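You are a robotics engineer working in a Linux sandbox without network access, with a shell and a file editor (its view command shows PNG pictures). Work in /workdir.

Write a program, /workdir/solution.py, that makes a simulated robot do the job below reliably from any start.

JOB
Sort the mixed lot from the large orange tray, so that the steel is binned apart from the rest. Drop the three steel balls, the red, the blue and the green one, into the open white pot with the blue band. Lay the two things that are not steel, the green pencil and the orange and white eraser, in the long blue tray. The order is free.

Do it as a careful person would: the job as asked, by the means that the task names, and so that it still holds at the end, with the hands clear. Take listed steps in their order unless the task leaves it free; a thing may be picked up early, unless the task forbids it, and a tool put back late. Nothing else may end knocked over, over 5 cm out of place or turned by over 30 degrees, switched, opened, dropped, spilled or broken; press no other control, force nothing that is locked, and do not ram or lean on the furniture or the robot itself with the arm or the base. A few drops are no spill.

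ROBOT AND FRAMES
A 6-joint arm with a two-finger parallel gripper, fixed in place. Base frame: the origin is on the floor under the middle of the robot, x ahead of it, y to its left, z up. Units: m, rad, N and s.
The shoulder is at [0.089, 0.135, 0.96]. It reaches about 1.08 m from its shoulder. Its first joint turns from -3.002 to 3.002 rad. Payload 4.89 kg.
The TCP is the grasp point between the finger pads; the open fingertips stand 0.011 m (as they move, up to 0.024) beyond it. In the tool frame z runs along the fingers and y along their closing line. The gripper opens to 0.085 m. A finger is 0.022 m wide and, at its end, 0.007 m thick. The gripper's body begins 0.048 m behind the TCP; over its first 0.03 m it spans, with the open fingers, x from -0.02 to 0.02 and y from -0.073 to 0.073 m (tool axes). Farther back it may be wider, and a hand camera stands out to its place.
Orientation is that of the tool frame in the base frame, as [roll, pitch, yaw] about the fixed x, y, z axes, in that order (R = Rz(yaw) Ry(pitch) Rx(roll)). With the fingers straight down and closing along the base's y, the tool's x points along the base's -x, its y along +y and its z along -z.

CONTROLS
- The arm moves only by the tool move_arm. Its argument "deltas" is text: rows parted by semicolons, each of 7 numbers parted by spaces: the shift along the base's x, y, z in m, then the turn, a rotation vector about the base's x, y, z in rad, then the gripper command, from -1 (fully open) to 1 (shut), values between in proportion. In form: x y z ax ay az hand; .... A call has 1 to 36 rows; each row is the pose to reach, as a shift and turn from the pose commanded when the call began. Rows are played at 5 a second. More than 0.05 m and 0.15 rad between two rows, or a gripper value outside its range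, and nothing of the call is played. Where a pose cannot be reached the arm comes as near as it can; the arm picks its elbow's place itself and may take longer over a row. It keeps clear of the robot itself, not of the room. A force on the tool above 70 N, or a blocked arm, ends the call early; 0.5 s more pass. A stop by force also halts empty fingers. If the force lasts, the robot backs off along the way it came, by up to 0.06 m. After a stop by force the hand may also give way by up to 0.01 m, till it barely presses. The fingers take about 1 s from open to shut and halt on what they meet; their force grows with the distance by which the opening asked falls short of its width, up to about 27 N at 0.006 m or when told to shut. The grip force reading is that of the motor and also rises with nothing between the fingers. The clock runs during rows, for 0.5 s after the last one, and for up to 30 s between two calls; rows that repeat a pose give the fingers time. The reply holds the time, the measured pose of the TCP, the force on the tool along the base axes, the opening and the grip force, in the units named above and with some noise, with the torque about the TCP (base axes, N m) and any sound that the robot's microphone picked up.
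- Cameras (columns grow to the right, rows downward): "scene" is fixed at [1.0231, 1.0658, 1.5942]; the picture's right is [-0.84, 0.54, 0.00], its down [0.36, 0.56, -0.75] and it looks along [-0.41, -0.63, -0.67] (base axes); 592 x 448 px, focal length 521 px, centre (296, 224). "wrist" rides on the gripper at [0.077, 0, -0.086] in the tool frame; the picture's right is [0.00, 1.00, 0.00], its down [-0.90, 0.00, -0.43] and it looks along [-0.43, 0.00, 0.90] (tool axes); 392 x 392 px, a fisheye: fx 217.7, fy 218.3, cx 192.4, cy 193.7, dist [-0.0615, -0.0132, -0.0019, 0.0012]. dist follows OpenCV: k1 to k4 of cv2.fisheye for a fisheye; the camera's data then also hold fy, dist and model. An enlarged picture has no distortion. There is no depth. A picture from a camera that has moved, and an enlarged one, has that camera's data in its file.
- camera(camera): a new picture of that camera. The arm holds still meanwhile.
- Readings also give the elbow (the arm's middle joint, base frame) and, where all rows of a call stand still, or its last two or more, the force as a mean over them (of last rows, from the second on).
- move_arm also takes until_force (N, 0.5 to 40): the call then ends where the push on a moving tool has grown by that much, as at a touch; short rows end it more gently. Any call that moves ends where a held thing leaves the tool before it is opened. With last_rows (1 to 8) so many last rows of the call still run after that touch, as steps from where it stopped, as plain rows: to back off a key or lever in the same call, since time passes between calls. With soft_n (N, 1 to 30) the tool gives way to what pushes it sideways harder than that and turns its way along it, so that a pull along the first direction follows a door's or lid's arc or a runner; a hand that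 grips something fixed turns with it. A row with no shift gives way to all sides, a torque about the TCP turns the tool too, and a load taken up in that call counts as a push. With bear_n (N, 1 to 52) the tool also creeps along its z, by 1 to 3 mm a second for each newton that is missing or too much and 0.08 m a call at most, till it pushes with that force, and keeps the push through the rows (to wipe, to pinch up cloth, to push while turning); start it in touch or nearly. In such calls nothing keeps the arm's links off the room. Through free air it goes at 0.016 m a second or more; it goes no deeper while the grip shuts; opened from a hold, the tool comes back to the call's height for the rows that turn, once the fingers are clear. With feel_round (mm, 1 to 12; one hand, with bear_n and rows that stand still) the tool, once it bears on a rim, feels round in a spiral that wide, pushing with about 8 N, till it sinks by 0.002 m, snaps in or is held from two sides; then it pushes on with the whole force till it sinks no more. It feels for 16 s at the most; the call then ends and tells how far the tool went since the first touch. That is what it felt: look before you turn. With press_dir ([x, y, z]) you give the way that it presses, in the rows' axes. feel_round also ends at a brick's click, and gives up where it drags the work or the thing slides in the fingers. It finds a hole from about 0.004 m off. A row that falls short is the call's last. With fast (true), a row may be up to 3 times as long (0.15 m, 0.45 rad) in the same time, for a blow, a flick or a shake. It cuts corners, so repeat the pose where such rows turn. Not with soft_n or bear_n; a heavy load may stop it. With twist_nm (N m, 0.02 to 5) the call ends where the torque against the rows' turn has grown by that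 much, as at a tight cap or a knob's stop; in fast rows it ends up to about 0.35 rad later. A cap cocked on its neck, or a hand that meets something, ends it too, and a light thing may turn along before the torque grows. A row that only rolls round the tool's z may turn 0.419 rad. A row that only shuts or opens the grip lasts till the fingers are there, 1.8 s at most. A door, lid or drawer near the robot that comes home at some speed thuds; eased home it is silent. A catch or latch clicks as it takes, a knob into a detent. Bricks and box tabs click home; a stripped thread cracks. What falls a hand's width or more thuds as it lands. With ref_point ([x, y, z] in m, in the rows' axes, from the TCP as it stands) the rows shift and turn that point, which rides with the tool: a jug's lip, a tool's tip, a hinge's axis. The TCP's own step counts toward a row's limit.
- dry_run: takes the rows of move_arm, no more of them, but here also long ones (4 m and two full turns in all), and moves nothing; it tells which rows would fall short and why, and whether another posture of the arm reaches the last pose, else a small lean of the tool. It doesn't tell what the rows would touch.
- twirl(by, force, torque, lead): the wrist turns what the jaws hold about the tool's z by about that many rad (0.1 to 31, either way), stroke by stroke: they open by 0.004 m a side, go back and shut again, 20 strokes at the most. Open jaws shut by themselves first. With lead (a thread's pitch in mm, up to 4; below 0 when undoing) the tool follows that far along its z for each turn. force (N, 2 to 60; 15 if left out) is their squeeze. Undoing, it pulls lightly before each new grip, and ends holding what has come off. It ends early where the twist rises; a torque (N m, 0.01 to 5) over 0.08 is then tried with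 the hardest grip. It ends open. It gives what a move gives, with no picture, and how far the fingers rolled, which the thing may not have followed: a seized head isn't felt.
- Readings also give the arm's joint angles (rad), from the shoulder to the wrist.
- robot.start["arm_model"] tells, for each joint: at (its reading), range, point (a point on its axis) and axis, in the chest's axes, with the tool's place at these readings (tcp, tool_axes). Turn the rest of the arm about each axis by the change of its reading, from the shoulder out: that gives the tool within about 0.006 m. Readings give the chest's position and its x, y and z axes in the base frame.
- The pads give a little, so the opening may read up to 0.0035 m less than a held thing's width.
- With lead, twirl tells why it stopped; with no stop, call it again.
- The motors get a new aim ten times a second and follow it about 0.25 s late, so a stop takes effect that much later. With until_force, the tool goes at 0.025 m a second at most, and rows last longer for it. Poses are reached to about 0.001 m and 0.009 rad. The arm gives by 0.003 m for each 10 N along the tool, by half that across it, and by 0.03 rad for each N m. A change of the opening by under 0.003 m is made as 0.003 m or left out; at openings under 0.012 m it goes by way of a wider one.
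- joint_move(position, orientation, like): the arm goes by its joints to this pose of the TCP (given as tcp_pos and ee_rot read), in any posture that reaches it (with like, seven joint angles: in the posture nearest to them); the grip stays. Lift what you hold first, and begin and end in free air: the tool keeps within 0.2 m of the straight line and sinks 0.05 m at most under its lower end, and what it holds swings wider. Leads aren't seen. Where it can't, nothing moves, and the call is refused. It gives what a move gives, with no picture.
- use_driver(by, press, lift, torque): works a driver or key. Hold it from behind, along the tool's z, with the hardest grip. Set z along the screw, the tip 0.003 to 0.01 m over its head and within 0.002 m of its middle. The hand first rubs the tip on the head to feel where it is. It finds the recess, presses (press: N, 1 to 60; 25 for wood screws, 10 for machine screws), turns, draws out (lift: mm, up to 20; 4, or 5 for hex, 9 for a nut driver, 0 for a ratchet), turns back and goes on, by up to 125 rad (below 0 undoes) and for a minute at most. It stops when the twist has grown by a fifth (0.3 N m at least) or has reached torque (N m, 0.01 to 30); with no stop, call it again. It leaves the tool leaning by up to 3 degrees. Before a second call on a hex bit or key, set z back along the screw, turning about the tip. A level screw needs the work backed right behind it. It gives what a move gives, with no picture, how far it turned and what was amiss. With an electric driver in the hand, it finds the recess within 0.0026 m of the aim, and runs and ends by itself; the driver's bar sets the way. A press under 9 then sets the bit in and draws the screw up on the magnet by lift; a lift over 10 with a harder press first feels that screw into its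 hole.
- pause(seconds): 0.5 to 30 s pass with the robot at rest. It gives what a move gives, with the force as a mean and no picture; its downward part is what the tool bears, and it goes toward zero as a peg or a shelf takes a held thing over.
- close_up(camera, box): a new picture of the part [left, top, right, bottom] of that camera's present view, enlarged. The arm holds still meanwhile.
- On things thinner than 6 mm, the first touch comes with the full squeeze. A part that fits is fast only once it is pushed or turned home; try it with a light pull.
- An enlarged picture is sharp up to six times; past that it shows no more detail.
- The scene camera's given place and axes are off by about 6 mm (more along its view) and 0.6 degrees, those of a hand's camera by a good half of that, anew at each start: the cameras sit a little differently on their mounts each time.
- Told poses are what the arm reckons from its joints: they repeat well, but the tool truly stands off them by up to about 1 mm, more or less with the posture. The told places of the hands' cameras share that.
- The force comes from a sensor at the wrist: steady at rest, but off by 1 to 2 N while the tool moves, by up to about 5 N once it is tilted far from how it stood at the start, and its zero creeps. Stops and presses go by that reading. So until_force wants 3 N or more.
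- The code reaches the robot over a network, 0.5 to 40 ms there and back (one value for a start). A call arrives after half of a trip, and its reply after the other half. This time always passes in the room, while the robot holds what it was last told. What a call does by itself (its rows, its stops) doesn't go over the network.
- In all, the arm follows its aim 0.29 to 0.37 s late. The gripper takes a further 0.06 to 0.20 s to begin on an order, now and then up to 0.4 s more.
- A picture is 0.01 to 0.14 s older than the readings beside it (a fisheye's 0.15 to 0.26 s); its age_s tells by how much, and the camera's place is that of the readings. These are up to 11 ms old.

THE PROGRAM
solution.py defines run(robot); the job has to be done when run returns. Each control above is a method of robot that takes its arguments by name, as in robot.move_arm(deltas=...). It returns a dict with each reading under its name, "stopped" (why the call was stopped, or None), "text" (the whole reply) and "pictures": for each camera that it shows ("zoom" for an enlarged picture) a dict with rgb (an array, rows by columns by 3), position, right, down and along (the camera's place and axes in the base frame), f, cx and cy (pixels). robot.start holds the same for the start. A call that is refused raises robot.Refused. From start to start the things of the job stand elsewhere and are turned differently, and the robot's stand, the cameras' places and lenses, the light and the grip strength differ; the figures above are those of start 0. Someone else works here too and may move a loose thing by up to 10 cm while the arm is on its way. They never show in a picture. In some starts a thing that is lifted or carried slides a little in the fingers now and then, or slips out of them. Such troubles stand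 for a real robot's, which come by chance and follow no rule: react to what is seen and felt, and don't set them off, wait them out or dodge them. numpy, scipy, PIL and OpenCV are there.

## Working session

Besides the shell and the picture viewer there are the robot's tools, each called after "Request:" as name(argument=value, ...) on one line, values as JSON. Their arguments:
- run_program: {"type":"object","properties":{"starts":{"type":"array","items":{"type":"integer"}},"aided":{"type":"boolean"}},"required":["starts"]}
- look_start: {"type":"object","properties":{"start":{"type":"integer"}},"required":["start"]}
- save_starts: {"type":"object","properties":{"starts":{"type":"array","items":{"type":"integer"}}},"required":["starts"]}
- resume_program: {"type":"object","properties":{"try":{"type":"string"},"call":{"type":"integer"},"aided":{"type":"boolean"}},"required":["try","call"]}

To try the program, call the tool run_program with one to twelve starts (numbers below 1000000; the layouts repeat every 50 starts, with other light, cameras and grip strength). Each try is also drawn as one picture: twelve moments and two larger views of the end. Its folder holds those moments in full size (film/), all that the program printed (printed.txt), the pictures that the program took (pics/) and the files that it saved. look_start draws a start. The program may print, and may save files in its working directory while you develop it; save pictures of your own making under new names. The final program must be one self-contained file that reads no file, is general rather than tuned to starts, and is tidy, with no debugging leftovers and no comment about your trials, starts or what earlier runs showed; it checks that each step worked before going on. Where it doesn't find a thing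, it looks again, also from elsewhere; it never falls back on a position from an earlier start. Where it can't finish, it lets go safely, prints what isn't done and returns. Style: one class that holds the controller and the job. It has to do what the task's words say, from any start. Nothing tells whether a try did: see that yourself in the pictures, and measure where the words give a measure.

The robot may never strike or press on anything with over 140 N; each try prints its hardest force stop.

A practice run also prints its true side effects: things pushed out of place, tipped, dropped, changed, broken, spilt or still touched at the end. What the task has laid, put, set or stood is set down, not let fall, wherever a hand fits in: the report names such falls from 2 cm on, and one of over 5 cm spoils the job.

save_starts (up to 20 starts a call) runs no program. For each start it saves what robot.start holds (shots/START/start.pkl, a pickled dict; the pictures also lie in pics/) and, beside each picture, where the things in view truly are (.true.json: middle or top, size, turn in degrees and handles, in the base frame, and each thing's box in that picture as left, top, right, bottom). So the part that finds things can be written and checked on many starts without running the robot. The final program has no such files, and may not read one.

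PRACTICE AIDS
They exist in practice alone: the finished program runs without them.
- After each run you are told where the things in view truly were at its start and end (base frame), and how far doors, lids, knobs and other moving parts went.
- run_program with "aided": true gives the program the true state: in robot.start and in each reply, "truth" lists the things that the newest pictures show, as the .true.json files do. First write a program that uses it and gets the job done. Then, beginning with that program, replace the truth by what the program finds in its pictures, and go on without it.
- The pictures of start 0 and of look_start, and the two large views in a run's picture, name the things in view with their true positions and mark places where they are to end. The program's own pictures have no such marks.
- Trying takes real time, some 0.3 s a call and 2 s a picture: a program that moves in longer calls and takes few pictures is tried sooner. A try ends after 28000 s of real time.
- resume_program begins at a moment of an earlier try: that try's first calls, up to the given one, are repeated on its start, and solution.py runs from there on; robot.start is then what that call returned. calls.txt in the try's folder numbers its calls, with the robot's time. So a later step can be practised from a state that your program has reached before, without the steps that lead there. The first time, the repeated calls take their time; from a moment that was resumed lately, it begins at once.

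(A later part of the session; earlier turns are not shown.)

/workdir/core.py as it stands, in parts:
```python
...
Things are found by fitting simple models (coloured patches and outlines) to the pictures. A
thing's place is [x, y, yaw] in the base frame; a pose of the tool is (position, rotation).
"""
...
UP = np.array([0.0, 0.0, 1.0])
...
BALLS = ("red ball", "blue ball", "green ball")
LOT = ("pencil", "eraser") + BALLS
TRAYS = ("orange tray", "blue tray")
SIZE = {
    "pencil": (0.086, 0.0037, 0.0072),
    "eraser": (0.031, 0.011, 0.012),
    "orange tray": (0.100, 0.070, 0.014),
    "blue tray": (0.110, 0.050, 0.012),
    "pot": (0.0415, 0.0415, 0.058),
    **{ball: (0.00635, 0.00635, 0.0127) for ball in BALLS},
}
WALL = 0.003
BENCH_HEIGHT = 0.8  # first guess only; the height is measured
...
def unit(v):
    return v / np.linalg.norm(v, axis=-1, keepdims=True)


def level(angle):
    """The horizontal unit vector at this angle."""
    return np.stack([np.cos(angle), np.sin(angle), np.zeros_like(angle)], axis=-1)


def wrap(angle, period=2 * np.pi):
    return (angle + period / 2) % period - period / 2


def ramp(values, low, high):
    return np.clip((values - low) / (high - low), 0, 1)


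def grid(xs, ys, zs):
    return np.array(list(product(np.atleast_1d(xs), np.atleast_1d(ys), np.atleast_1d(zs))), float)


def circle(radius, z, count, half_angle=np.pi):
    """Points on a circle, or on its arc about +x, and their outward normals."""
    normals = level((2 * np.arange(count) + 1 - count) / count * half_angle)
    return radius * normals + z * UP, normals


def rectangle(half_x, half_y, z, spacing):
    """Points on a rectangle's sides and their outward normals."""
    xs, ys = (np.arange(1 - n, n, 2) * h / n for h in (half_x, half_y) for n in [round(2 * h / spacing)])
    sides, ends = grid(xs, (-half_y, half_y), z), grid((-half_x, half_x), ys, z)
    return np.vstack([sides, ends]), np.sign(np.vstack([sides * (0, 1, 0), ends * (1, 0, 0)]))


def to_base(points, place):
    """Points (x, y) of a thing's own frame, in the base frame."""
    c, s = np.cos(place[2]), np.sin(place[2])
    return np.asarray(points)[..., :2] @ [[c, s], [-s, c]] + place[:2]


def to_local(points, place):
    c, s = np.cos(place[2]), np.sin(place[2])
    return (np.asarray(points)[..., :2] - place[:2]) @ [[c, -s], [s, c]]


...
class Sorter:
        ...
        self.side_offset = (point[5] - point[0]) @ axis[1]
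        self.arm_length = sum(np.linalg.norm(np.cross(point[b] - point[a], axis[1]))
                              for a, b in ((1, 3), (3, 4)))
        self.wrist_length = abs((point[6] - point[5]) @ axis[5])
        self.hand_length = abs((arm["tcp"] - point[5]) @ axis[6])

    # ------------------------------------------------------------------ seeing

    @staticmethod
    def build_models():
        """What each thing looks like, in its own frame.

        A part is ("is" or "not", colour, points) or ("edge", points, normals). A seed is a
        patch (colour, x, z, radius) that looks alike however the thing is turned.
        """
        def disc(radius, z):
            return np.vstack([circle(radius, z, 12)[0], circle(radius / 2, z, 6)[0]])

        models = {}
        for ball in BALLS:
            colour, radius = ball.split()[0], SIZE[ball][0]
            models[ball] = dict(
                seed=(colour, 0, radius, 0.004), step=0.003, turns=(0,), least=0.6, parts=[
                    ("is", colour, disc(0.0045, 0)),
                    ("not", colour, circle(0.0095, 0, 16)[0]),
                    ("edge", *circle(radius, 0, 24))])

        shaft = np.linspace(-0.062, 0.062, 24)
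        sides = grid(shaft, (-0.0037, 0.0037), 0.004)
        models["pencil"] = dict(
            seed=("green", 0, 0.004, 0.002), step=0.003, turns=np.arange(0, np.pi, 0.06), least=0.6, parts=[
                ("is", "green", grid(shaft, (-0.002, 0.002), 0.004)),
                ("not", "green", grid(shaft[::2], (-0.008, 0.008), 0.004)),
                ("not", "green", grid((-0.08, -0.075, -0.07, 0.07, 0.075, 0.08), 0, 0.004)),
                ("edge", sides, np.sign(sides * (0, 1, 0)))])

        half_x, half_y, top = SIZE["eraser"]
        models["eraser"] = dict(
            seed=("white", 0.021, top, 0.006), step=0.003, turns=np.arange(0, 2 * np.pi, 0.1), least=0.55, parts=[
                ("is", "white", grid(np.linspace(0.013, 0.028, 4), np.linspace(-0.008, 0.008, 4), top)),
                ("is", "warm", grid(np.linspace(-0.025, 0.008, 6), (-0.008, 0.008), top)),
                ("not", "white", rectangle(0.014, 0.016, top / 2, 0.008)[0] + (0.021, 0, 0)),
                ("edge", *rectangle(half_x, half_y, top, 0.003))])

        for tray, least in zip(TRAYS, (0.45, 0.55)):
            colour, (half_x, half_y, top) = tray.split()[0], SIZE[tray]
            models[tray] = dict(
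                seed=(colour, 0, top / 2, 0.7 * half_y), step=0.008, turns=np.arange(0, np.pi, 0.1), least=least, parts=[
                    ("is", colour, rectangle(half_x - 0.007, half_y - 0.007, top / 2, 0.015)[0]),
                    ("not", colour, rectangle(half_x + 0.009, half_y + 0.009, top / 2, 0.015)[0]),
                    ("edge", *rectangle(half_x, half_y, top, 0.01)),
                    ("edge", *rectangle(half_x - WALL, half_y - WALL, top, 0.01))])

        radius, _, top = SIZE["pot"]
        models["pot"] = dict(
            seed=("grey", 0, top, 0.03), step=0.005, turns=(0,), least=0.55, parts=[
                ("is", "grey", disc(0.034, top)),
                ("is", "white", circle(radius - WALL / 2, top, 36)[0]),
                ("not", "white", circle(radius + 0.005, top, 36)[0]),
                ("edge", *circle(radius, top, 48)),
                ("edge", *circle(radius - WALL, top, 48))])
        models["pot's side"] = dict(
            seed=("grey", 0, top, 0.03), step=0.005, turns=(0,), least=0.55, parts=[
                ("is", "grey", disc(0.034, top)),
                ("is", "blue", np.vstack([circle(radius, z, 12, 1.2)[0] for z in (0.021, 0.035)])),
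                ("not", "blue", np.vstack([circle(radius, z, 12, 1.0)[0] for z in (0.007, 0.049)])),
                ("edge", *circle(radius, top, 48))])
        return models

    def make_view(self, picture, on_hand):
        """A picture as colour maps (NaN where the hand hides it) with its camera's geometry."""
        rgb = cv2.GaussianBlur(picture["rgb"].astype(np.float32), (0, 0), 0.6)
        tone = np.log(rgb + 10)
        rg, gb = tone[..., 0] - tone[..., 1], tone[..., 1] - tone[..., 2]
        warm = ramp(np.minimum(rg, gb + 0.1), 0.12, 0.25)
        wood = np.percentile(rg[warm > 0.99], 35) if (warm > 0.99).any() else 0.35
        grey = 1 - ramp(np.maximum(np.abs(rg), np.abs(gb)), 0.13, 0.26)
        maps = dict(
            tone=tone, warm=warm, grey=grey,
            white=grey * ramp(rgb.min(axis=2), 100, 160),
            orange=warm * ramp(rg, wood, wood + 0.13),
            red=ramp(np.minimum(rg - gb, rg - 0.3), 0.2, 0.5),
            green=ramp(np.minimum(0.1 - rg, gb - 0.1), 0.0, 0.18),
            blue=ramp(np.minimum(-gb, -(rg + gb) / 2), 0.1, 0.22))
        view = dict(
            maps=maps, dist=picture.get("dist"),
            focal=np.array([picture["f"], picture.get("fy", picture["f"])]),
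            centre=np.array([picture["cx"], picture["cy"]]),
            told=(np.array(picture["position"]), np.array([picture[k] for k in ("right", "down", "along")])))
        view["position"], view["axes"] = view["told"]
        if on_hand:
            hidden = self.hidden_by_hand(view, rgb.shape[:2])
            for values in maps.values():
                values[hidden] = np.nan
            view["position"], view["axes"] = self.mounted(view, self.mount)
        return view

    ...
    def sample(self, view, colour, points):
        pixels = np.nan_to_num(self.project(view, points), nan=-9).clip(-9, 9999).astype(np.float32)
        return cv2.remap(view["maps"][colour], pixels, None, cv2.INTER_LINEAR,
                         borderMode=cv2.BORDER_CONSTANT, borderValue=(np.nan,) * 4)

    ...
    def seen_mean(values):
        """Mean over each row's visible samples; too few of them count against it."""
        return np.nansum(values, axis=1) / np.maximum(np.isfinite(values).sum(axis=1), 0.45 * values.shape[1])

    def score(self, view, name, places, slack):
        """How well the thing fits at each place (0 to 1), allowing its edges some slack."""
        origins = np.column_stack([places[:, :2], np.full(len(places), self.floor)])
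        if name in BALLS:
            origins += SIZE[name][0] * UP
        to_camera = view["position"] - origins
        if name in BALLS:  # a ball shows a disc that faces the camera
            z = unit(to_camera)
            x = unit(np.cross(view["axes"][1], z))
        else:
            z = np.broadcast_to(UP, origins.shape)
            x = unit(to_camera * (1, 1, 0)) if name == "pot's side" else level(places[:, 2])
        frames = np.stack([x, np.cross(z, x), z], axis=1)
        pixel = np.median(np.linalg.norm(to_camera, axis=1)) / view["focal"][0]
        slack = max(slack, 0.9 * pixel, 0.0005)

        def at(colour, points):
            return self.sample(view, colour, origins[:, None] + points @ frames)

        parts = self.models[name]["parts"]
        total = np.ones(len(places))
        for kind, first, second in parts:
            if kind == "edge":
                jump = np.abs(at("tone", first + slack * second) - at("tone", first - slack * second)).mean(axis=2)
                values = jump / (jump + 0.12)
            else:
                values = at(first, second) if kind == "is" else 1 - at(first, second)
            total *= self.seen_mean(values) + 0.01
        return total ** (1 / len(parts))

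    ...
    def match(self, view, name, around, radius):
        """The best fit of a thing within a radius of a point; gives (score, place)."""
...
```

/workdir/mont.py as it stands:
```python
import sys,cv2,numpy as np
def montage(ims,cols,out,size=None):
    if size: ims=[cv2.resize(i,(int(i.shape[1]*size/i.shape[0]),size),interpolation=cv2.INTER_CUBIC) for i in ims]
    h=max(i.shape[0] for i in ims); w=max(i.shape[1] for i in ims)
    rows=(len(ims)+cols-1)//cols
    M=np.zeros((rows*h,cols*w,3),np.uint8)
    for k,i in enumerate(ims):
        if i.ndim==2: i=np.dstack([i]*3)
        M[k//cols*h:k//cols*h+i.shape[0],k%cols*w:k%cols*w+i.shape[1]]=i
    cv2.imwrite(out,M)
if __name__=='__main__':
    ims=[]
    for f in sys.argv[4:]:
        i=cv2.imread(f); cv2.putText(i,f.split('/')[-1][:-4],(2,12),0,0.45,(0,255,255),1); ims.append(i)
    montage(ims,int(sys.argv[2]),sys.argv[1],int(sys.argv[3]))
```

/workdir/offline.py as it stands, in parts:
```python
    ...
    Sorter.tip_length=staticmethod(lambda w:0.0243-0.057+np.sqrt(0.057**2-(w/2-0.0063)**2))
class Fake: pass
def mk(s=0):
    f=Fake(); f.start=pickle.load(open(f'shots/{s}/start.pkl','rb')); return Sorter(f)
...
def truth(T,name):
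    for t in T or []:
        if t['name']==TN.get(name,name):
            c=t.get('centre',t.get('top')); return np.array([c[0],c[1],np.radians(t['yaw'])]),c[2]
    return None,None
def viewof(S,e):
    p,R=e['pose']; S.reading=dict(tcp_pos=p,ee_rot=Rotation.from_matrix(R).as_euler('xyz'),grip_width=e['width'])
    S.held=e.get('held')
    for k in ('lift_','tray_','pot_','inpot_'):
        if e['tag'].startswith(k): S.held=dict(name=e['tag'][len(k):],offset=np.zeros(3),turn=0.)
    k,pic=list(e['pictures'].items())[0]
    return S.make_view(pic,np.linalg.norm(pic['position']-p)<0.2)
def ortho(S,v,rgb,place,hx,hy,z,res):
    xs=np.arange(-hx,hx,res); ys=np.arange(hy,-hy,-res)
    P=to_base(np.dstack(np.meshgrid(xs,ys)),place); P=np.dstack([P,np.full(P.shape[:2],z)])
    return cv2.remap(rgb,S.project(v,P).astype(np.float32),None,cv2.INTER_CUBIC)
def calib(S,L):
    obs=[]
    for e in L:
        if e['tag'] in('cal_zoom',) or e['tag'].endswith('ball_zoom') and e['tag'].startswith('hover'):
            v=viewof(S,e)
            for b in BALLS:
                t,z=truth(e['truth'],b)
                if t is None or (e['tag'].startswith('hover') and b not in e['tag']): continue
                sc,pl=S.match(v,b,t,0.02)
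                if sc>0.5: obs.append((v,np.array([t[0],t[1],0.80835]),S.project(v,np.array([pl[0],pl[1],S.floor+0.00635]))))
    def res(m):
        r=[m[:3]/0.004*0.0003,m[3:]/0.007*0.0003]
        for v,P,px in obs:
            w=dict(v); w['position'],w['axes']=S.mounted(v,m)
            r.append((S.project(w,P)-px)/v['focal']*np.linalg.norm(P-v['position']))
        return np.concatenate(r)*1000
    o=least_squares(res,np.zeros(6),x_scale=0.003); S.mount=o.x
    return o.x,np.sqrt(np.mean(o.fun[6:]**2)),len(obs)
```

View /workdir/pics/a.png

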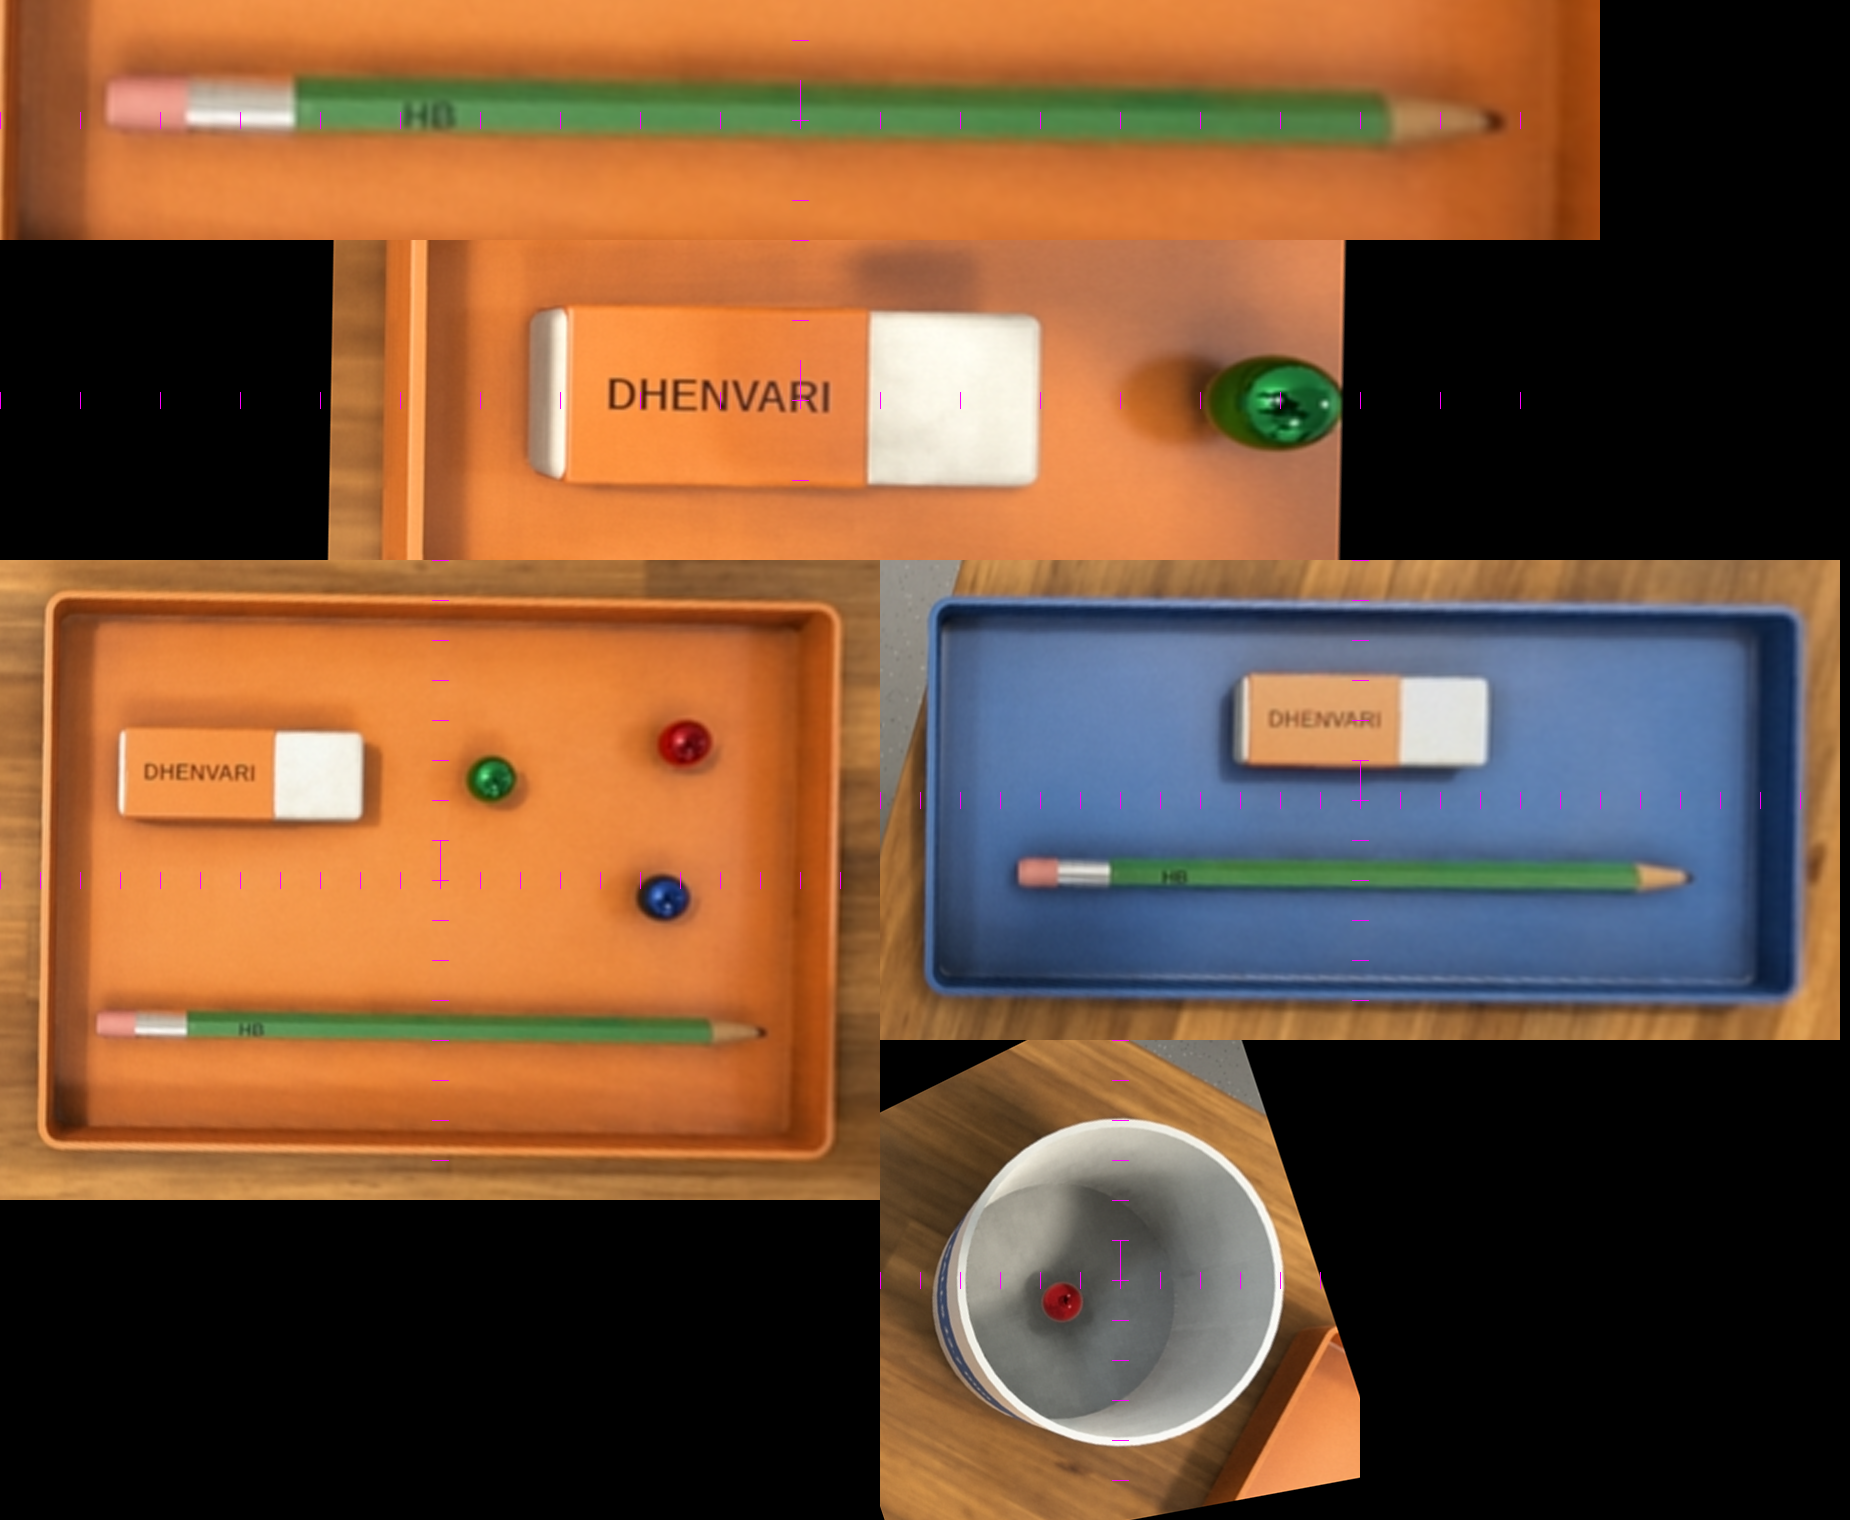

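```bash
cd /workdir; cat > t3.py <<'E'
from offline import *
M=pickle.load(open('mounts.pkl','rb'))
from collections import defaultdict
R=defaultdict(list)
for d in M:
    L=pickle.load(open(d+'/log.pkl','rb')); S=mk(); S.mount=M[d]
    for e in L:
        n={'cal_zoom':'orange tray','trayview_eraser_zoom':'blue tray','potview_red ball_zoom':'pot'}.get(e['tag'])
        if not n: continue
        t,_=truth(e['truth'],n)
        if t is None: continue
        v=viewof(S,e); sc,pl=S.match(v,n,t,0.02)
        hx,hy,top=SIZE[n]; offs=np.arange(-.006,.004,.0002)
        for ax in (0,1):
            P,N=circle(hx,top,48) if n=='pot' else rectangle(hx-.0,hy,top,0.004)
            if n!='pot':
                k=(np.abs(N[:,ax])>0.5)&(np.abs(P[:,1-ax])<SIZE[n][1-ax]-.01); P,N=P[k],N[k]
            Q=P[None]+offs[:,None,None]*N[None]
            W=np.dstack([to_base(Q,pl),Q[...,2]+S.floor])
            T=S.sample(v,'tone',W); g=np.nanmean(np.abs(T[2:]-T[:-2]).mean(2),1)
            R[n,ax].append(g)
for k,a in R.items():
    g=np.nanmean(a,0); o=offs[1:-1]
    print(k,[(round(o[i]*1000,1),round(float(g[i]),3)) for i in range(1,len(g)-1) if g[i]>g[i-1] and g[i]>g[i+1]])
E
python3 t3.py; python3 - <<'E'
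import pickle,cv2
from mont import montage
montage([pickle.load(open(f'/workdir/shots/{s}/start.pkl','rb'))['pictures']['scene']['rgb'][...,::-1] for s in (16,17,29)],3,'/workdir/pics/a.png',448)
E
```

```text
('orange tray', 0) [(np.float64(-5.4), 0.029), (np.float64(-2.4), 0.156), (np.float64(-0.4), 0.138), (np.float64(3.0), 0.019)]
('orange tray', 1) [(np.float64(-2.4), 0.141), (np.float64(-0.2), 0.131)]
('blue tray', 0) [(np.float64(-2.6), 0.16), (np.float64(-0.4), 0.098)]
('blue tray', 1) [(np.float64(-5.6), 0.047), (np.float64(-2.4), 0.131), (np.float64(-0.0), 0.087)]
('pot', 0) [(np.float64(-4.6), 0.019), (np.float64(-2.6), 0.148), (np.float64(-0.4), 0.303), (np.float64(2.6), 0.033), (np.float64(3.4), 0.022)]
('pot', 1) [(np.float64(-4.6), 0.019), (np.float64(-2.6), 0.148), (np.float64(-0.4), 0.303), (np.float64(2.6), 0.033), (np.float64(3.4), 0.022)]
```

View /workdir/pics/a.png

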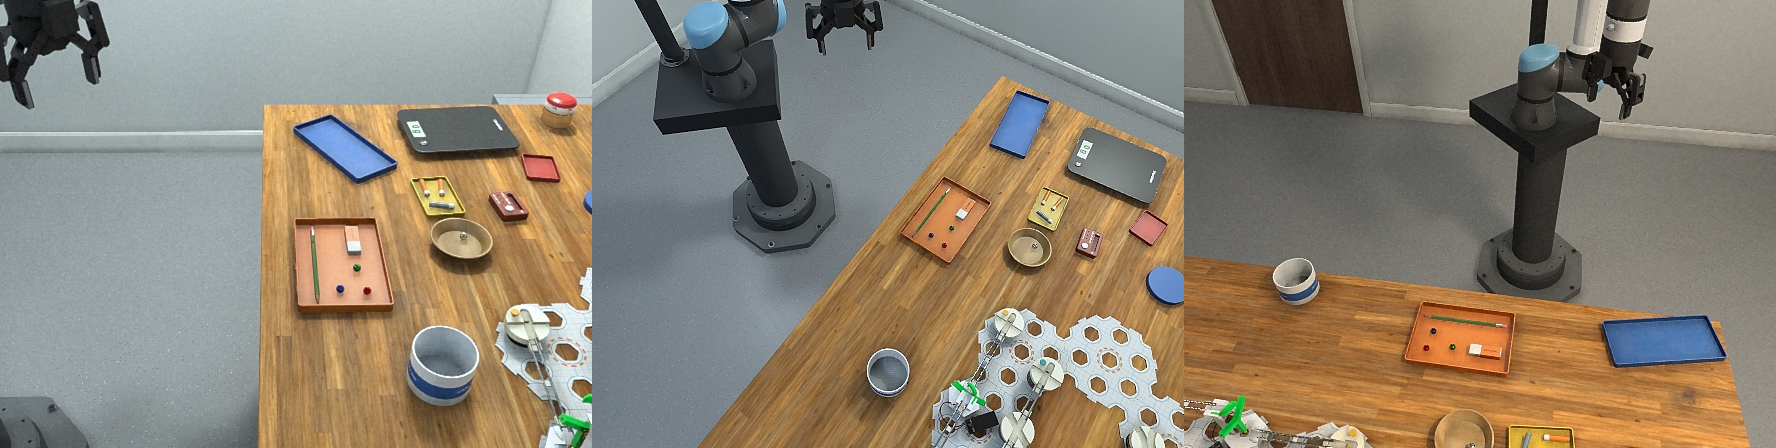

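```bash
cd /workdir; python3 - <<'E'
s=open('core.py').read()
a=s.index('    @staticmethod\n    def build_models'); b=s.index('    def make_view')
s=s[:a]+'''    @staticmethod
    def build_models():
        """The ways each thing may look, in its own frame.

        A part is ("is" or "not", colour, points) or ("edge", points, normals). The seed
        (colour, x, z, radius) is a patch that is looked for first. Places are tried at `step`
        apart and turned by `turn`; a model without a turn faces the camera.
        """
        def disc(radius, z):
            return np.vstack([circle(radius, z, 12)[0], circle(radius / 2, z, 6)[0]])

        models = {}
        for ball in BALLS:
            colour, radius = ball.split()[0], SIZE[ball][0]
            models[ball] = [dict(seed=(colour, 0, radius, 0.003), step=0.003, sphere=radius, parts=[
                ("is", colour, disc(0.004, 0)),
                ("not", colour, circle(0.0095, 0, 16)[0]),
                ("edge", *circle(radius, 0, 24))])]

        paint = np.linspace(-0.059, 0.069, 24)
        sides = grid(paint, (-0.0036, 0.0036), 0.004)
        models["pencil"] = [dict(seed=("green", 0, 0.004, 0.002), step=0.003, turn=0.06, parts=[
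            ("is", "green", grid(paint, (-0.0015, 0.0015), 0.004)),
            ("not", "green", grid(paint[::2], (-0.008, 0.008), 0.004)),
            ("not", "green", grid((-0.072, -0.068, -0.065, 0.075, 0.078, 0.082), 0, 0.004)),
            ("not", "warm", grid(np.linspace(-0.073, -0.065, 4), (-0.001, 0.001), 0.005)),
            ("edge", sides, np.sign(sides * (0, 1, 0)))])]

        models["eraser"] = [dict(seed=("white", 0.02, top, half_y / 2), step=0.003, turn=0.1, parts=[
            ("is", "white", grid(np.linspace(0.011, 0.028, 4), np.linspace(0.0025 - half_y, half_y - 0.0025, 4), top)),
            ("is", "warm", grid(np.linspace(-0.025, 0.006, 6), (0.003 - half_y, half_y - 0.003), top)),
            ("not", "white", rectangle(0.016, half_y + 0.005, top / 2, 0.008)[0] + (0.02, 0, 0)),
            ("edge", *rectangle(0.0302, half_y, top, 0.003))])
            for half_y, top in ((0.011, 0.012), (0.006, 0.022))]  # flat, or on its edge

        for tray in TRAYS:
            colour, (half_x, half_y, top) = tray.split()[0], SIZE[tray]
            models[tray] = [dict(seed=(colour, 0, top / 2, 0.7 * half_y), step=0.008, turn=0.1, parts=[
                ("is", colour, rectangle(half_x - 0.007, half_y - 0.007, top / 2, 0.015)[0]),
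                ("not", colour, rectangle(half_x + 0.009, half_y + 0.009, top / 2, 0.015)[0]),
                ("edge", *rectangle(half_x, half_y, top, 0.01)),
                ("edge", *rectangle(half_x - WALL, half_y - WALL, top, 0.01))])]

        radius, _, top = SIZE["pot"]
        mouth = [("is", "grey", disc(0.034, top)), ("edge", *circle(radius, top, 36))]
        from_above = dict(seed=("grey", 0, top, 0.03), step=0.005, parts=mouth + [
            ("is", "white", circle(radius - WALL / 2, top, 24)[0]),
            ("not", "white", circle(radius + 0.005, top, 24)[0]),
            ("edge", *circle(radius - WALL, top, 36))])
        from_aside = dict(seed=("blue", radius, 0.028, 0.002), step=0.005, parts=mouth + [
            ("is", "blue", np.vstack([circle(radius, z, 12, 1.2)[0] for z in (0.021, 0.035)])),
            ("not", "blue", np.vstack([circle(radius, z, 12, 1.0)[0] for z in (0.007, 0.049)]))])
        models["pot"] = [from_above, from_aside]
        return models

'''+s[b:]
a=s.index('    def score(')
s=s[:a]+'''    def score(self, view, model, places, slack):
        """How well a model fits at each place (0 to 1), allowing its edges some slack."""
        origins = np.column_stack([places[:, :2], np.full(len(places), self.floor + model.get("sphere", 0))])
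        to_camera = view["position"] - origins
        if "sphere" in model:
            z = unit(to_camera)
            x = unit(np.cross(view["axes"][1], z))
        else:
            z, x = np.broadcast_to(UP, origins.shape), level(places[:, 2])
        frames = np.stack([x, np.cross(z, x), z], axis=1)
        pixel = np.median(np.linalg.norm(to_camera, axis=1)) / view["focal"][0]
        slack = max(slack, 0.9 * pixel, 0.0005)

        def at(colour, points):
            return self.sample(view, colour, origins[:, None] + points @ frames)

        total = np.ones(len(places))
        for kind, first, second in model["parts"]:
            if kind == "edge":
                jump = np.abs(at("tone", first + slack * second) - at("tone", first - slack * second)).mean(axis=2)
                values = jump / (jump + 0.12)
            else:
                values = at(first, second) if kind == "is" else 1 - at(first, second)
            total *= self.seen_mean(values) + 0.01
        return total ** (1 / len(model["parts"]))

    def refine(self, view, model, place):
        """Climb from a place to the best fit near it; gives (score, place)."""
        turns = np.array([0, -1, 1]) * model["turn"] / 2 if "turn" in model else 0
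        moves = grid((0, -model["step"] / 2, model["step"] / 2), (0, -model["step"] / 2, model["step"] / 2), turns)
        scale = 1.0
        for _ in range(60):
            trials = np.column_stack([to_base(scale * moves, place), place[2] + scale * moves[:, 2]])
            scores = self.score(view, model, trials, scale * model["step"] / 4)
            best = scores.argmax()
            place = trials[best]
            if best == 0:
                scale /= 2
                if scale * model["step"] < 0.0003:
                    break
        return scores[best], place

    def match(self, view, name, around, radius):
        """The best fits (score, place) of a thing within a radius of a point, the best first."""
        def in_batches(function, rows):
            return np.concatenate([function(part) for part in np.array_split(rows, len(rows) // 4000 + 1)])

        fits = []
        for model in self.models[name]:
            colour, seed_x, seed_z, seed_radius = model["seed"]
            steps = np.arange(-radius - seed_x, radius + seed_x, model["step"])
            spots = np.dstack(np.meshgrid(steps, steps, 0.0)).reshape(-1, 3)
            spots = spots[np.linalg.norm(spots, axis=1) <= radius + seed_x] + (*around[:2], self.floor + seed_z)
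            patch = np.vstack([circle(seed_radius, 0, 6)[0], np.zeros(3)])
            strength = in_batches(lambda part: self.seen_mean(self.sample(view, colour, part[:, None] + patch)), spots)
            turns = np.arange(0, np.pi if name in TRAYS else 2 * np.pi, model.get("turn", 7.0))
            keep = np.argsort(-strength)[:60000 // len(turns)]
            spots = np.repeat(spots[keep[strength[keep] > 0.3]], len(turns), axis=0)
            if not len(spots):
                continue
            to_camera = view["position"] - spots
            yaws = np.resize(turns, len(spots)) if "turn" in model else np.arctan2(to_camera[:, 1], to_camera[:, 0])
            places = np.column_stack([(spots - seed_x * level(yaws))[:, :2], yaws])
            scores = in_batches(lambda part: self.score(view, model, part, model["step"] / 2), places)
            for _ in range(4):
                place = places[scores.argmax()]
                if scores.max() > 0.2:
                    fits.append(self.refine(view, model, place))
                scores[np.linalg.norm(places[:, :2] - place[:2], axis=1) < 2.5 * model["step"]] = 0
        return sorted(fits, key=lambda fit: -fit[0])
'''
s=s.replace('''    "orange tray": (0.100, 0.070, 0.014),
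    "blue tray": (0.110, 0.050, 0.012),
    "pot": (0.0415, 0.0415, 0.058),''','''    "orange tray": (0.0997, 0.0697, 0.014),
    "blue tray": (0.1097, 0.0498, 0.012),
    "pot": (0.0411, 0.0411, 0.058),''').replace("WALL = 0.003","WALL = 0.0022")
s=s.replace('''        wood = np.percentile(rg[warm > 0.99], 35) if (warm > 0.99).any() else 0.35
''','''        redness = (rgb[..., 0] - rgb[..., 1]) / np.maximum(rgb[..., 0] - rgb[..., 2], 10) + rg / 4
        wood = np.percentile(redness[warm > 0.99], 35) if (warm > 0.99).any() else 0.55
''').replace("ramp(rg, wood, wood + 0.13)","ramp(redness, wood + 0.01, wood + 0.1)")
open('core.py','w').write(s)
s=open('offline.py').read()
s=s.replace("sc,pl=S.match(v,b,t,0.02)","sc,pl=best(S.match(v,b,t,0.02))").replace("class Fake","def best(f): return f[0] if f else (0,np.zeros(3))\nclass Fake")
open('offline.py','w').write(s)
E
cat > t1.py <<'E'
from offline import *
R={}
for s in range(30):
    S=mk(s); v=S.make_view(S.robot.start['pictures']['scene'],False)
    T=json.load(open(f'shots/{s}/pics/000_scene.true.json'))['things']
    for n in ('orange tray','blue tray',"pot"):
        t0=time.time(); F=S.match(v,n,np.zeros(2),1.15)
        t,_=truth(T,n)
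        if n=='orange tray': t=truth(T,'pencil')[0]+[0.0283,0.0283,0]
        ok=[np.linalg.norm(p[:2]-t[:2])<0.05 for _,p in F]
        R.setdefault(n,[]).append((max([f[0] for f,o in zip(F,ok) if o]+[0]),max([f[0] for f,o in zip(F,ok) if not o]+[0]),time.time()-t0))
for n,a in R.items():
    a=np.array(a); print(n,'true',np.round(a[:,0],2),'\n  false',np.round(a[:,1],2),a[:,2].max())
E
cat > t4.py <<'E'
from offline import *
import re
M=pickle.load(open('mounts.pkl','rb'))
from collections import defaultdict
R=defaultdict(list)
names=sys.argv[1].split(',')
for d in M:
    L=pickle.load(open(d+'/log.pkl','rb')); S=mk(); S.mount=M[d]
    for k,e in enumerate(L[1:],1):
        tag=re.sub('(red|blue|green) ball','ball',e['tag'])
        if tag.startswith('lift') or tag.startswith('lost'): continue
        v=None
        for n in names:
            t,z=truth(e['truth'],n)
            if t is None or (n in LOT and z>0.815): continue
            if v is None: v=viewof(S,e)
            c=np.array([t[0],t[1],0.808 if n!='pot' else 0.86]); ray=c-v['position']
            if np.hypot(*ray[:2])>0.16: continue
            if n in LOT and not np.isfinite(S.sample(v,'grey',c[None,None]))[0,0]: continue
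            if 'zoom' in tag and 'hover' in tag and n not in e['tag']: continue
            t0=time.time(); F=S.match(v,n,t,0.15)
            err=[np.linalg.norm(p[:2]-t[:2]) for _,p in F]
            good=[f for f,x in zip(F,err) if x<0.015]; bad=[f[0] for f,x in zip(F,err) if x>0.03]
            sc,pl=best(good); l=to_local(pl,t) if good else np.full(2,np.nan)
            a=np.degrees(wrap(pl[2]-t[2],np.pi)) if good and n not in BALLS+('pot',) else 0
            R[n,tag].append((sc,max(bad+[0]),abs(l[0])*1000,abs(l[1])*1000,abs(a),time.time()-t0,f'{d[-7:]}/{k}'))
for k,a in sorted(R.items()):
    w=[x[-1] for x in a]; a=np.array([x[:-1] for x in a])
    print(f'{k[0]:11} {k[1]:21} n={len(a):2} true min {a[:,0].min():.2f} ({w[a[:,0].argmin()]}) med {np.median(a[:,0]):.2f} false {a[:,1].max():.2f} err med {np.round(np.nanmedian(a[:,2:5],0),1)} max {np.round(np.nanmax(a[:,2:5],0),1)} t {a[:,5].max():.1f}')
E
export OMP_NUM_THREADS=1; (python3 t1.py; python3 t4.py 'pot,blue tray,orange tray') > o1.txt 2>&1 & python3 t4.py 'pencil,eraser,red ball,blue ball,green ball' > o2.txt 2>&1; wait; cat o1.txt o2.txt | grep -v Warn
```

```text
orange tray true [0.78 0.7  0.77 0.7  0.66 0.61 0.8  0.77 0.8  0.79 0.69 0.77 0.85 0.71
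 0.8  0.72 0.8  0.85 0.78 0.69 0.78 0.73 0.84 0.77 0.72 0.78 0.8  0.82
 0.67 0.82] 
  false [0.58 0.   0.61 0.   0.   0.58 0.   0.   0.   0.   0.   0.58 0.   0.68
 0.   0.58 0.   0.   0.57 0.   0.   0.55 0.   0.   0.6  0.   0.   0.
 0.59 0.  ] 1.878244400024414
blue tray true [0.9  0.87 0.9  0.85 0.89 0.8  0.85 0.86 0.88 0.85 0.84 0.88 0.9  0.89
 0.87 0.87 0.9  0.87 0.91 0.87 0.92 0.85 0.89 0.87 0.89 0.86 0.88 0.92
 0.82 0.91] 
  false [0.   0.   0.   0.67 0.   0.67 0.   0.   0.   0.   0.63 0.   0.   0.68
 0.63 0.   0.63 0.   0.   0.62 0.67 0.   0.   0.65 0.   0.   0.69 0.
 0.   0.65] 0.685492992401123
pot true [0.86 0.79 0.88 0.81 0.83 0.87 0.87 0.83 0.83 0.83 0.92 0.82 0.91 0.84
 0.85 0.73 0.91 0.88 0.86 0.84 0.9  0.9  0.92 0.81 0.83 0.82 0.89 0.85
 0.92 0.84] 
  false [0.61 0.64 0.66 0.65 0.58 0.61 0.65 0.7  0.64 0.58 0.55 0.7  0.67 0.59
 0.62 0.67 0.67 0.65 0.61 0.68 0.58 0.62 0.6  0.63 0.64 0.62 0.62 0.6
 0.54 0.64] 1.1247477531433105
blue tray   hover_eraser          n= 2 true min 0.00 (start19/13) med 0.31 false 0.58 err med [0.1 2.1 0. ] max [0.1 2.1 0.1] t 0.3
blue tray   hover_pencil          n= 2 true min 0.84 (start58/17) med 0.84 false 0.76 err med [0.2 0.4 0.7] max [0.4 0.4 0.8] t 0.5
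blue tray   tray_eraser           n=10 true min 0.80 (start15/16) med 0.87 false 0.71 err med [1.3 0.3 0.6] max [6.9 1.9 1.2] t 0.4
blue tray   tray_pencil           n=10 true min 0.80 (start15/10) med 0.85 false 0.70 err med [1.2 0.6 0.7] max [6.6 3.  1.5] t 0.4
blue tray   trayview_eraser       n=10 true min 0.77 (start15/17) med 0.84 false 0.63 err med [1.  0.7 0.5] max [2.2 1.4 0.9] t 0.5
blue tray   trayview_eraser_zoom  n=10 true min 0.79 (start15/18) med 0.87 false 0.72 err med [0.7 0.1 0.5] max [1.6 0.5 1.2] t 0.4
blue tray   trayview_pencil       n=10 true min 0.77 (start15/11) med 0.84 false 0.63 err med [1.3 0.7 0.5] max [1.9 1.5 1. ] t 0.6
blue tray   trayview_pencil_zoom  n=10 true min 0.80 (start15/12) med 0.87 false 0.73 err med [0.5 0.2 0.5] max [2.7 0.5 1. ] t 0.5
orange tray cal                   n=33 true min 0.69 (start15/3) med 0.78 false 0.59 err med [1.  2.  0.4] max [5.7 4.6 0.9] t 0.9
orange tray cal_zoom              n=33 true min 0.74 (start15/4) med 0.84 false 0.70 err med [0.5 0.6 0.2] max [3.7 2.9 0.9] t 0.9
orange tray hover_ball            n=33 true min 0.54 (_start5/19) med 0.76 false 0.73 err med [0.6 1.1 0.4] max [11.8  6.4  3.2] t 1.0
orange tray hover_eraser          n=16 true min 0.67 (_start3/13) med 0.74 false 0.66 err med [1.4 1.  0.4] max [2.9 5.8 0.9] t 0.7
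orange tray hover_pencil          n=11 true min 0.76 (_start0/7) med 0.83 false 0.68 err med [1.3 0.9 0.4] max [4.9 2.8 1.1] t 0.7
pot         hover_ball            n= 2 true min 0.65 (_start5/19) med 0.71 false 0.48 err med [2.3 0.7 0. ] max [2.5 0.7 0. ] t 0.1
pot         inpot_ball            n=33 true min 0.71 (start19/30) med 0.82 false 0.65 err med [0.5 0.5 0. ] max [1.7 2.1 0. ] t 0.1
pot         pot_ball              n=33 true min 0.81 (start15/36) med 0.87 false 0.62 err med [0.5 0.6 0. ] max [1.1 1.5 0. ] t 0.1
pot         potview_ball          n=33 true min 0.76 (start15/38) med 0.85 false 0.62 err med [0.6 0.6 0. ] max [1.5 1.6 0. ] t 0.1
pot         potview_ball_zoom     n=33 true min 0.70 (start15/39) med 0.88 false 0.43 err med [0.3 0.2 0. ] max [1.3 2.  0. ] t 0.0
blue ball   cal                   n=33 true min 0.70 (start10/3) med 0.79 false 0.77 err med [0.8 0.7 0. ] max [2.1 2.1 0. ] t 0.1
blue ball   cal_zoom              n=33 true min 0.90 (start15/2) med 0.93 false 0.77 err med [0.2 0.3 0. ] max [0.7 0.9 0. ] t 0.0
blue ball   hover_ball            n=21 true min 0.81 (start15/19) med 0.89 false 0.76 err med [0.4 0.3 0. ] max [1.8 3.5 0. ] t 0.0
blue ball   hover_ball_zoom       n=11 true min 0.86 (start15/27) med 0.91 false 0.00 err med [0.3 0.5 0. ] max [0.9 1.2 0. ] t 0.0
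blue ball   hover_eraser          n= 1 true min 0.93 (start29/15) med 0.93 false 0.00 err med [0.1 0.7 0. ] max [0.1 0.7 0. ] t 0.0
blue ball   inpot_ball            n= 4 true min 0.52 (_start5/37) med 0.82 false 0.49 err med [0.7 2.  0. ] max [8.1 5.9 0. ] t 0.0
blue ball   pot_ball              n=12 true min 0.70 (start10/22) med 0.88 false 0.00 err med [0.6 0.5 0. ] max [1.6 2.6 0. ] t 0.0
blue ball   potview_ball          n=22 true min 0.60 (_start5/31) med 0.89 false 0.00 err med [0.7 0.8 0. ] max [1.8 2.4 0. ] t 0.0
blue ball   potview_ball_zoom     n=22 true min 0.63 (_start5/32) med 0.90 false 0.00 err med [0.6 0.4 0. ] max [1.7 1.8 0. ] t 0.0
eraser      cal                   n=33 true min 0.89 (_start3/5) med 0.91 false 0.83 err med [0.9 0.8 0.5] max [2.6 2.3 1.3] t 1.0
eraser      cal_zoom              n=33 true min 0.92 (_start3/6) med 0.93 false 0.84 err med [0.8 0.6 0.5] max [2.6 1.9 1.3] t 0.3
eraser      hover_ball            n= 1 true min 0.92 (start24/37) med 0.92 false 0.78 err med [0.8 1.1 1.8] max [0.8 1.1 1.8] t 0.1
eraser      hover_eraser          n=14 true min 0.69 (start24/13) med 0.89 false 0.79 err med [1.1 0.6 0.2] max [2.2 1.5 0.9] t 1.7
eraser      hover_eraser_zoom     n=13 true min 0.89 (start15/14) med 0.92 false 0.81 err med [0.9 0.4 0.2] max [1.7 0.9 0.6] t 0.1
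eraser      hover_pencil          n=11 true min 0.92 (start10/7) med 0.92 false 0.83 err med [0.9 0.8 0.5] max [2.5 2.9 1.3] t 0.9
eraser      trayview_eraser       n=10 true min 0.82 (_start5/17) med 0.93 false 0.71 err med [1.6 1.  0.5] max [2.5 2.  2.3] t 1.7
eraser      trayview_eraser_zoom  n=10 true min 0.93 (_start5/18) med 0.95 false 0.72 err med [0.4 0.3 0.3] max [1.3 1.3 0.9] t 1.5
green ball  cal                   n=33 true min 0.86 (start10/1) med 0.92 false 0.68 err med [0.5 0.5 0. ] max [1.3 1.5 0. ] t 0.0
green ball  cal_zoom              n=33 true min 0.90 (start10/2) med 0.93 false 0.71 err med [0.3 0.2 0. ] max [0.9 1.  0. ] t 0.0
green ball  hover_ball            n=31 true min 0.91 (start15/26) med 0.93 false 0.29 err med [0.5 0.4 0. ] max [1.6 1.3 0. ] t 0.0
green ball  hover_ball_zoom       n=11 true min 0.93 (start15/34) med 0.95 false 0.00 err med [0.3 0.2 0. ] max [0.8 0.9 0. ] t 0.0
green ball  hover_eraser          n=11 true min 0.91 (start15/13) med 0.94 false 0.00 err med [1.  0.5 0. ] max [3.2 0.9 0. ] t 0.0
green ball  hover_pencil          n=11 true min 0.91 (start10/7) med 0.93 false 0.70 err med [0.7 0.3 0. ] max [1.5 2.5 0. ] t 0.1
green ball  potview_ball          n=11 true min 0.72 (_start5/38) med 0.86 false 0.76 err med [0.6 1.  0. ] max [1.7 2.2 0. ] t 0.0
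green ball  potview_ball_zoom     n=11 true min 0.67 (_start5/39) med 0.88 false 0.00 err med [0.8 0.4 0. ] max [1.4 1.3 0. ] t 0.0
pencil      cal                   n=33 true min 0.00 (_start3/5) med 0.90 false 0.79 err med [0.6 0.9 0.2] max [2.5 3.1 0.9] t 0.4
pencil      cal_zoom              n=33 true min 0.87 (_start3/6) med 0.92 false 0.82 err med [0.5 0.6 0.2] max [2.1 2.8 0.9] t 0.3
pencil      hover_pencil          n=13 true min 0.00 (start58/17) med 0.90 false 0.85 err med [1.6 0.6 0.2] max [5.8 1.6 1.1] t 0.3
pencil      hover_pencil_zoom     n=13 true min 0.00 (start10/8) med 0.72 false 0.89 err med [9.2 0.6 2.3] max [14.   1.3  3.3] t 0.2
pencil      tray_eraser           n= 9 true min 0.91 (start19/16) med 0.91 false 0.85 err med [1.5 0.2 0.2] max [2.7 1.2 0.6] t 0.2
pencil      trayview_eraser       n=10 true min 0.86 (start58/26) med 0.89 false 0.00 err med [1.  0.4 0.3] max [8.8 1.3 1.5] t 0.3
pencil      trayview_eraser_zoom  n=10 true min 0.87 (start58/27) med 0.91 false 0.00 err med [1.4 0.6 0.5] max [9.3 1.3 0.8] t 0.2
pencil      trayview_pencil       n=10 true min 0.87 (_start3/11) med 0.89 false 0.00 err med [0.5 0.5 0.2] max [1.9 1.5 0.9] t 0.3
pencil      trayview_pencil_zoom  n=10 true min 0.91 (_start1/12) med 0.92 false 0.00 err med [0.7 0.7 0.3] max [1.9 1.3 0.8] t 0.2
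red ball    cal                   n=33 true min 0.90 (start10/5) med 0.94 false 0.00 err med [0.6 0.7 0. ] max [1.2 1.4 0. ] t 0.0
red ball    cal_zoom              n=33 true min 0.91 (start10/2) med 0.94 false 0.00 err med [0.2 0.2 0. ] max [0.4 0.9 0. ] t 0.0
red ball    hover_ball            n=12 true min 0.00 (_start5/26) med 0.93 false 0.00 err med [0.7 0.7 0. ] max [1.6 1.3 0. ] t 0.0
red ball    hover_ball_zoom       n=11 true min 0.94 (start15/20) med 0.96 false 0.00 err med [0.3 0.4 0. ] max [0.8 0.7 0. ] t 0.0
red ball    inpot_ball            n= 4 true min 0.80 (_start1/37) med 0.90 false 0.55 err med [0.9 0.9 0. ] max [1.2 1.7 0. ] t 0.0
red ball    pot_ball              n=21 true min 0.87 (start15/29) med 0.89 false 0.00 err med [0.5 0.4 0. ] max [2.  1.9 0. ] t 0.0
red ball    potview_ball          n=33 true min 0.72 (start19/38) med 0.90 false 0.00 err med [0.6 0.5 0. ] max [1.7 2.  0. ] t 0.0
red ball    potview_ball_zoom     n=33 true min 0.76 (start19/39) med 0.90 false 0.00 err med [0.4 0.4 0. ] max [1.4 2.4 0. ] t 0.0
```

```bash
cd /workdir; cat > t5.py <<'E'
from offline import *
import re
from mont import montage
M=pickle.load(open('mounts.pkl','rb'))
def parts(S,v,n,pl,sc):
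    for m in S.models[n]:
        if abs(S.score(v,m,pl[None],0)[0]-sc)<0.03: break
    return [S.score(v,dict(m,parts=[p]),pl[None],0)[0] for p in m['parts']],S.models[n].index(m) if len(S.models[n])==1 else [x is m for x in S.models[n]].index(True)
def crop(S,v,e,pl,n,txt):
    rgb=list(e['pictures'].values())[0]['rgb']; h=max(SIZE[n][0]*1.3,0.03)
    i=ortho(S,v,rgb,pl,h,h,S.floor+SIZE[n][2]*(.5 if n in BALLS else 1),h/80)[:160,:160,::-1].copy()
    for k,t in enumerate(txt): cv2.putText(i,t,(1,10+12*k),0,0.38,(255,255,0),1)
    return i
if __name__=='__main__':
  ims=[]
  for n in sys.argv[1].split(','):
    T=[];F=[]
    for d in list(M)[::2]:
        L=pickle.load(open(d+'/log.pkl','rb')); S=mk(); S.mount=M[d]
        for k,e in enumerate(L[1:],1):
            if not re.match('cal|trayview_er|potview_green|hover_eraser$|hover_red ball$',e['tag']): continue
            t,z=truth(e['truth'],n); v=viewof(S,e)
            if t is None: continue
            for j,(sc,pl) in enumerate(S.match(v,n,v['position'],0.25)):
                dist=np.linalg.norm(pl[:2]-t[:2])
                if dist<0.01 and j==0: T.append((sc,S,v,e,pl))
                if dist>2*SIZE[n][0]: F.append((sc,S,v,e,pl)); break
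    T.sort(key=lambda x:x[0]); F.sort(key=lambda x:-x[0])
    print(n,'true',np.round(np.percentile([x[0] for x in T],[0,10,50]),2),'false',np.round([x[0] for x in F[:8]],2))
    for tag,G,c in(('T',T,4),('F',F,7)):
        for sc,S,v,e,pl in G[:c]:
            p,var=parts(S,v,n,pl,sc)
            ims.append(crop(S,v,e,pl,n,[f'{tag} {sc:.2f} v{var} {e["tag"][:12]}',' '.join('%d'%(100*x) for x in p)]))
        ims+=[np.zeros((160,160,3),np.uint8)]*(c-len(G[:c]))
  montage(ims,11,sys.argv[2])
E
export OMP_NUM_THREADS=1; python3 t5.py 'red ball,blue ball,green ball,pencil,pot' pics/b.png > o1.txt 2>&1 & python3 t5.py 'eraser,blue tray,orange tray' pics/c.png > o2.txt 2>&1; wait; cat o1.txt o2.txt; python3 -c "
import cv2,numpy as np
cv2.imwrite('pics/a.png',np.vstack([cv2.imread('pics/b.png'),cv2.imread('pics/c.png')]))"
```

```text
red ball true [0.88 0.9  0.93] false []
blue ball true [0.7  0.78 0.88] false [0.77 0.74 0.73 0.71 0.7  0.7  0.69 0.69]
green ball true [0.5  0.87 0.92] false [0.86 0.79 0.78 0.77 0.76 0.76 0.73 0.71]
pencil true [0.86 0.87 0.91] false [0.83 0.83 0.82 0.8  0.8  0.64 0.55 0.53]
pot true [0.69 0.74 0.84] false [0.63 0.62 0.62 0.62 0.61 0.58 0.57 0.57]
eraser true [0.7  0.89 0.92] false [0.8  0.78 0.78 0.76 0.76 0.74 0.74 0.72]
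blue tray true [0.77 0.79 0.84] false [0.37 0.26 0.26 0.25 0.17 0.17 0.16 0.16]
orange tray true [0.64 0.7  0.77] false [0.46 0.45 0.43 0.41 0.39 0.33 0.29 0.27]
```

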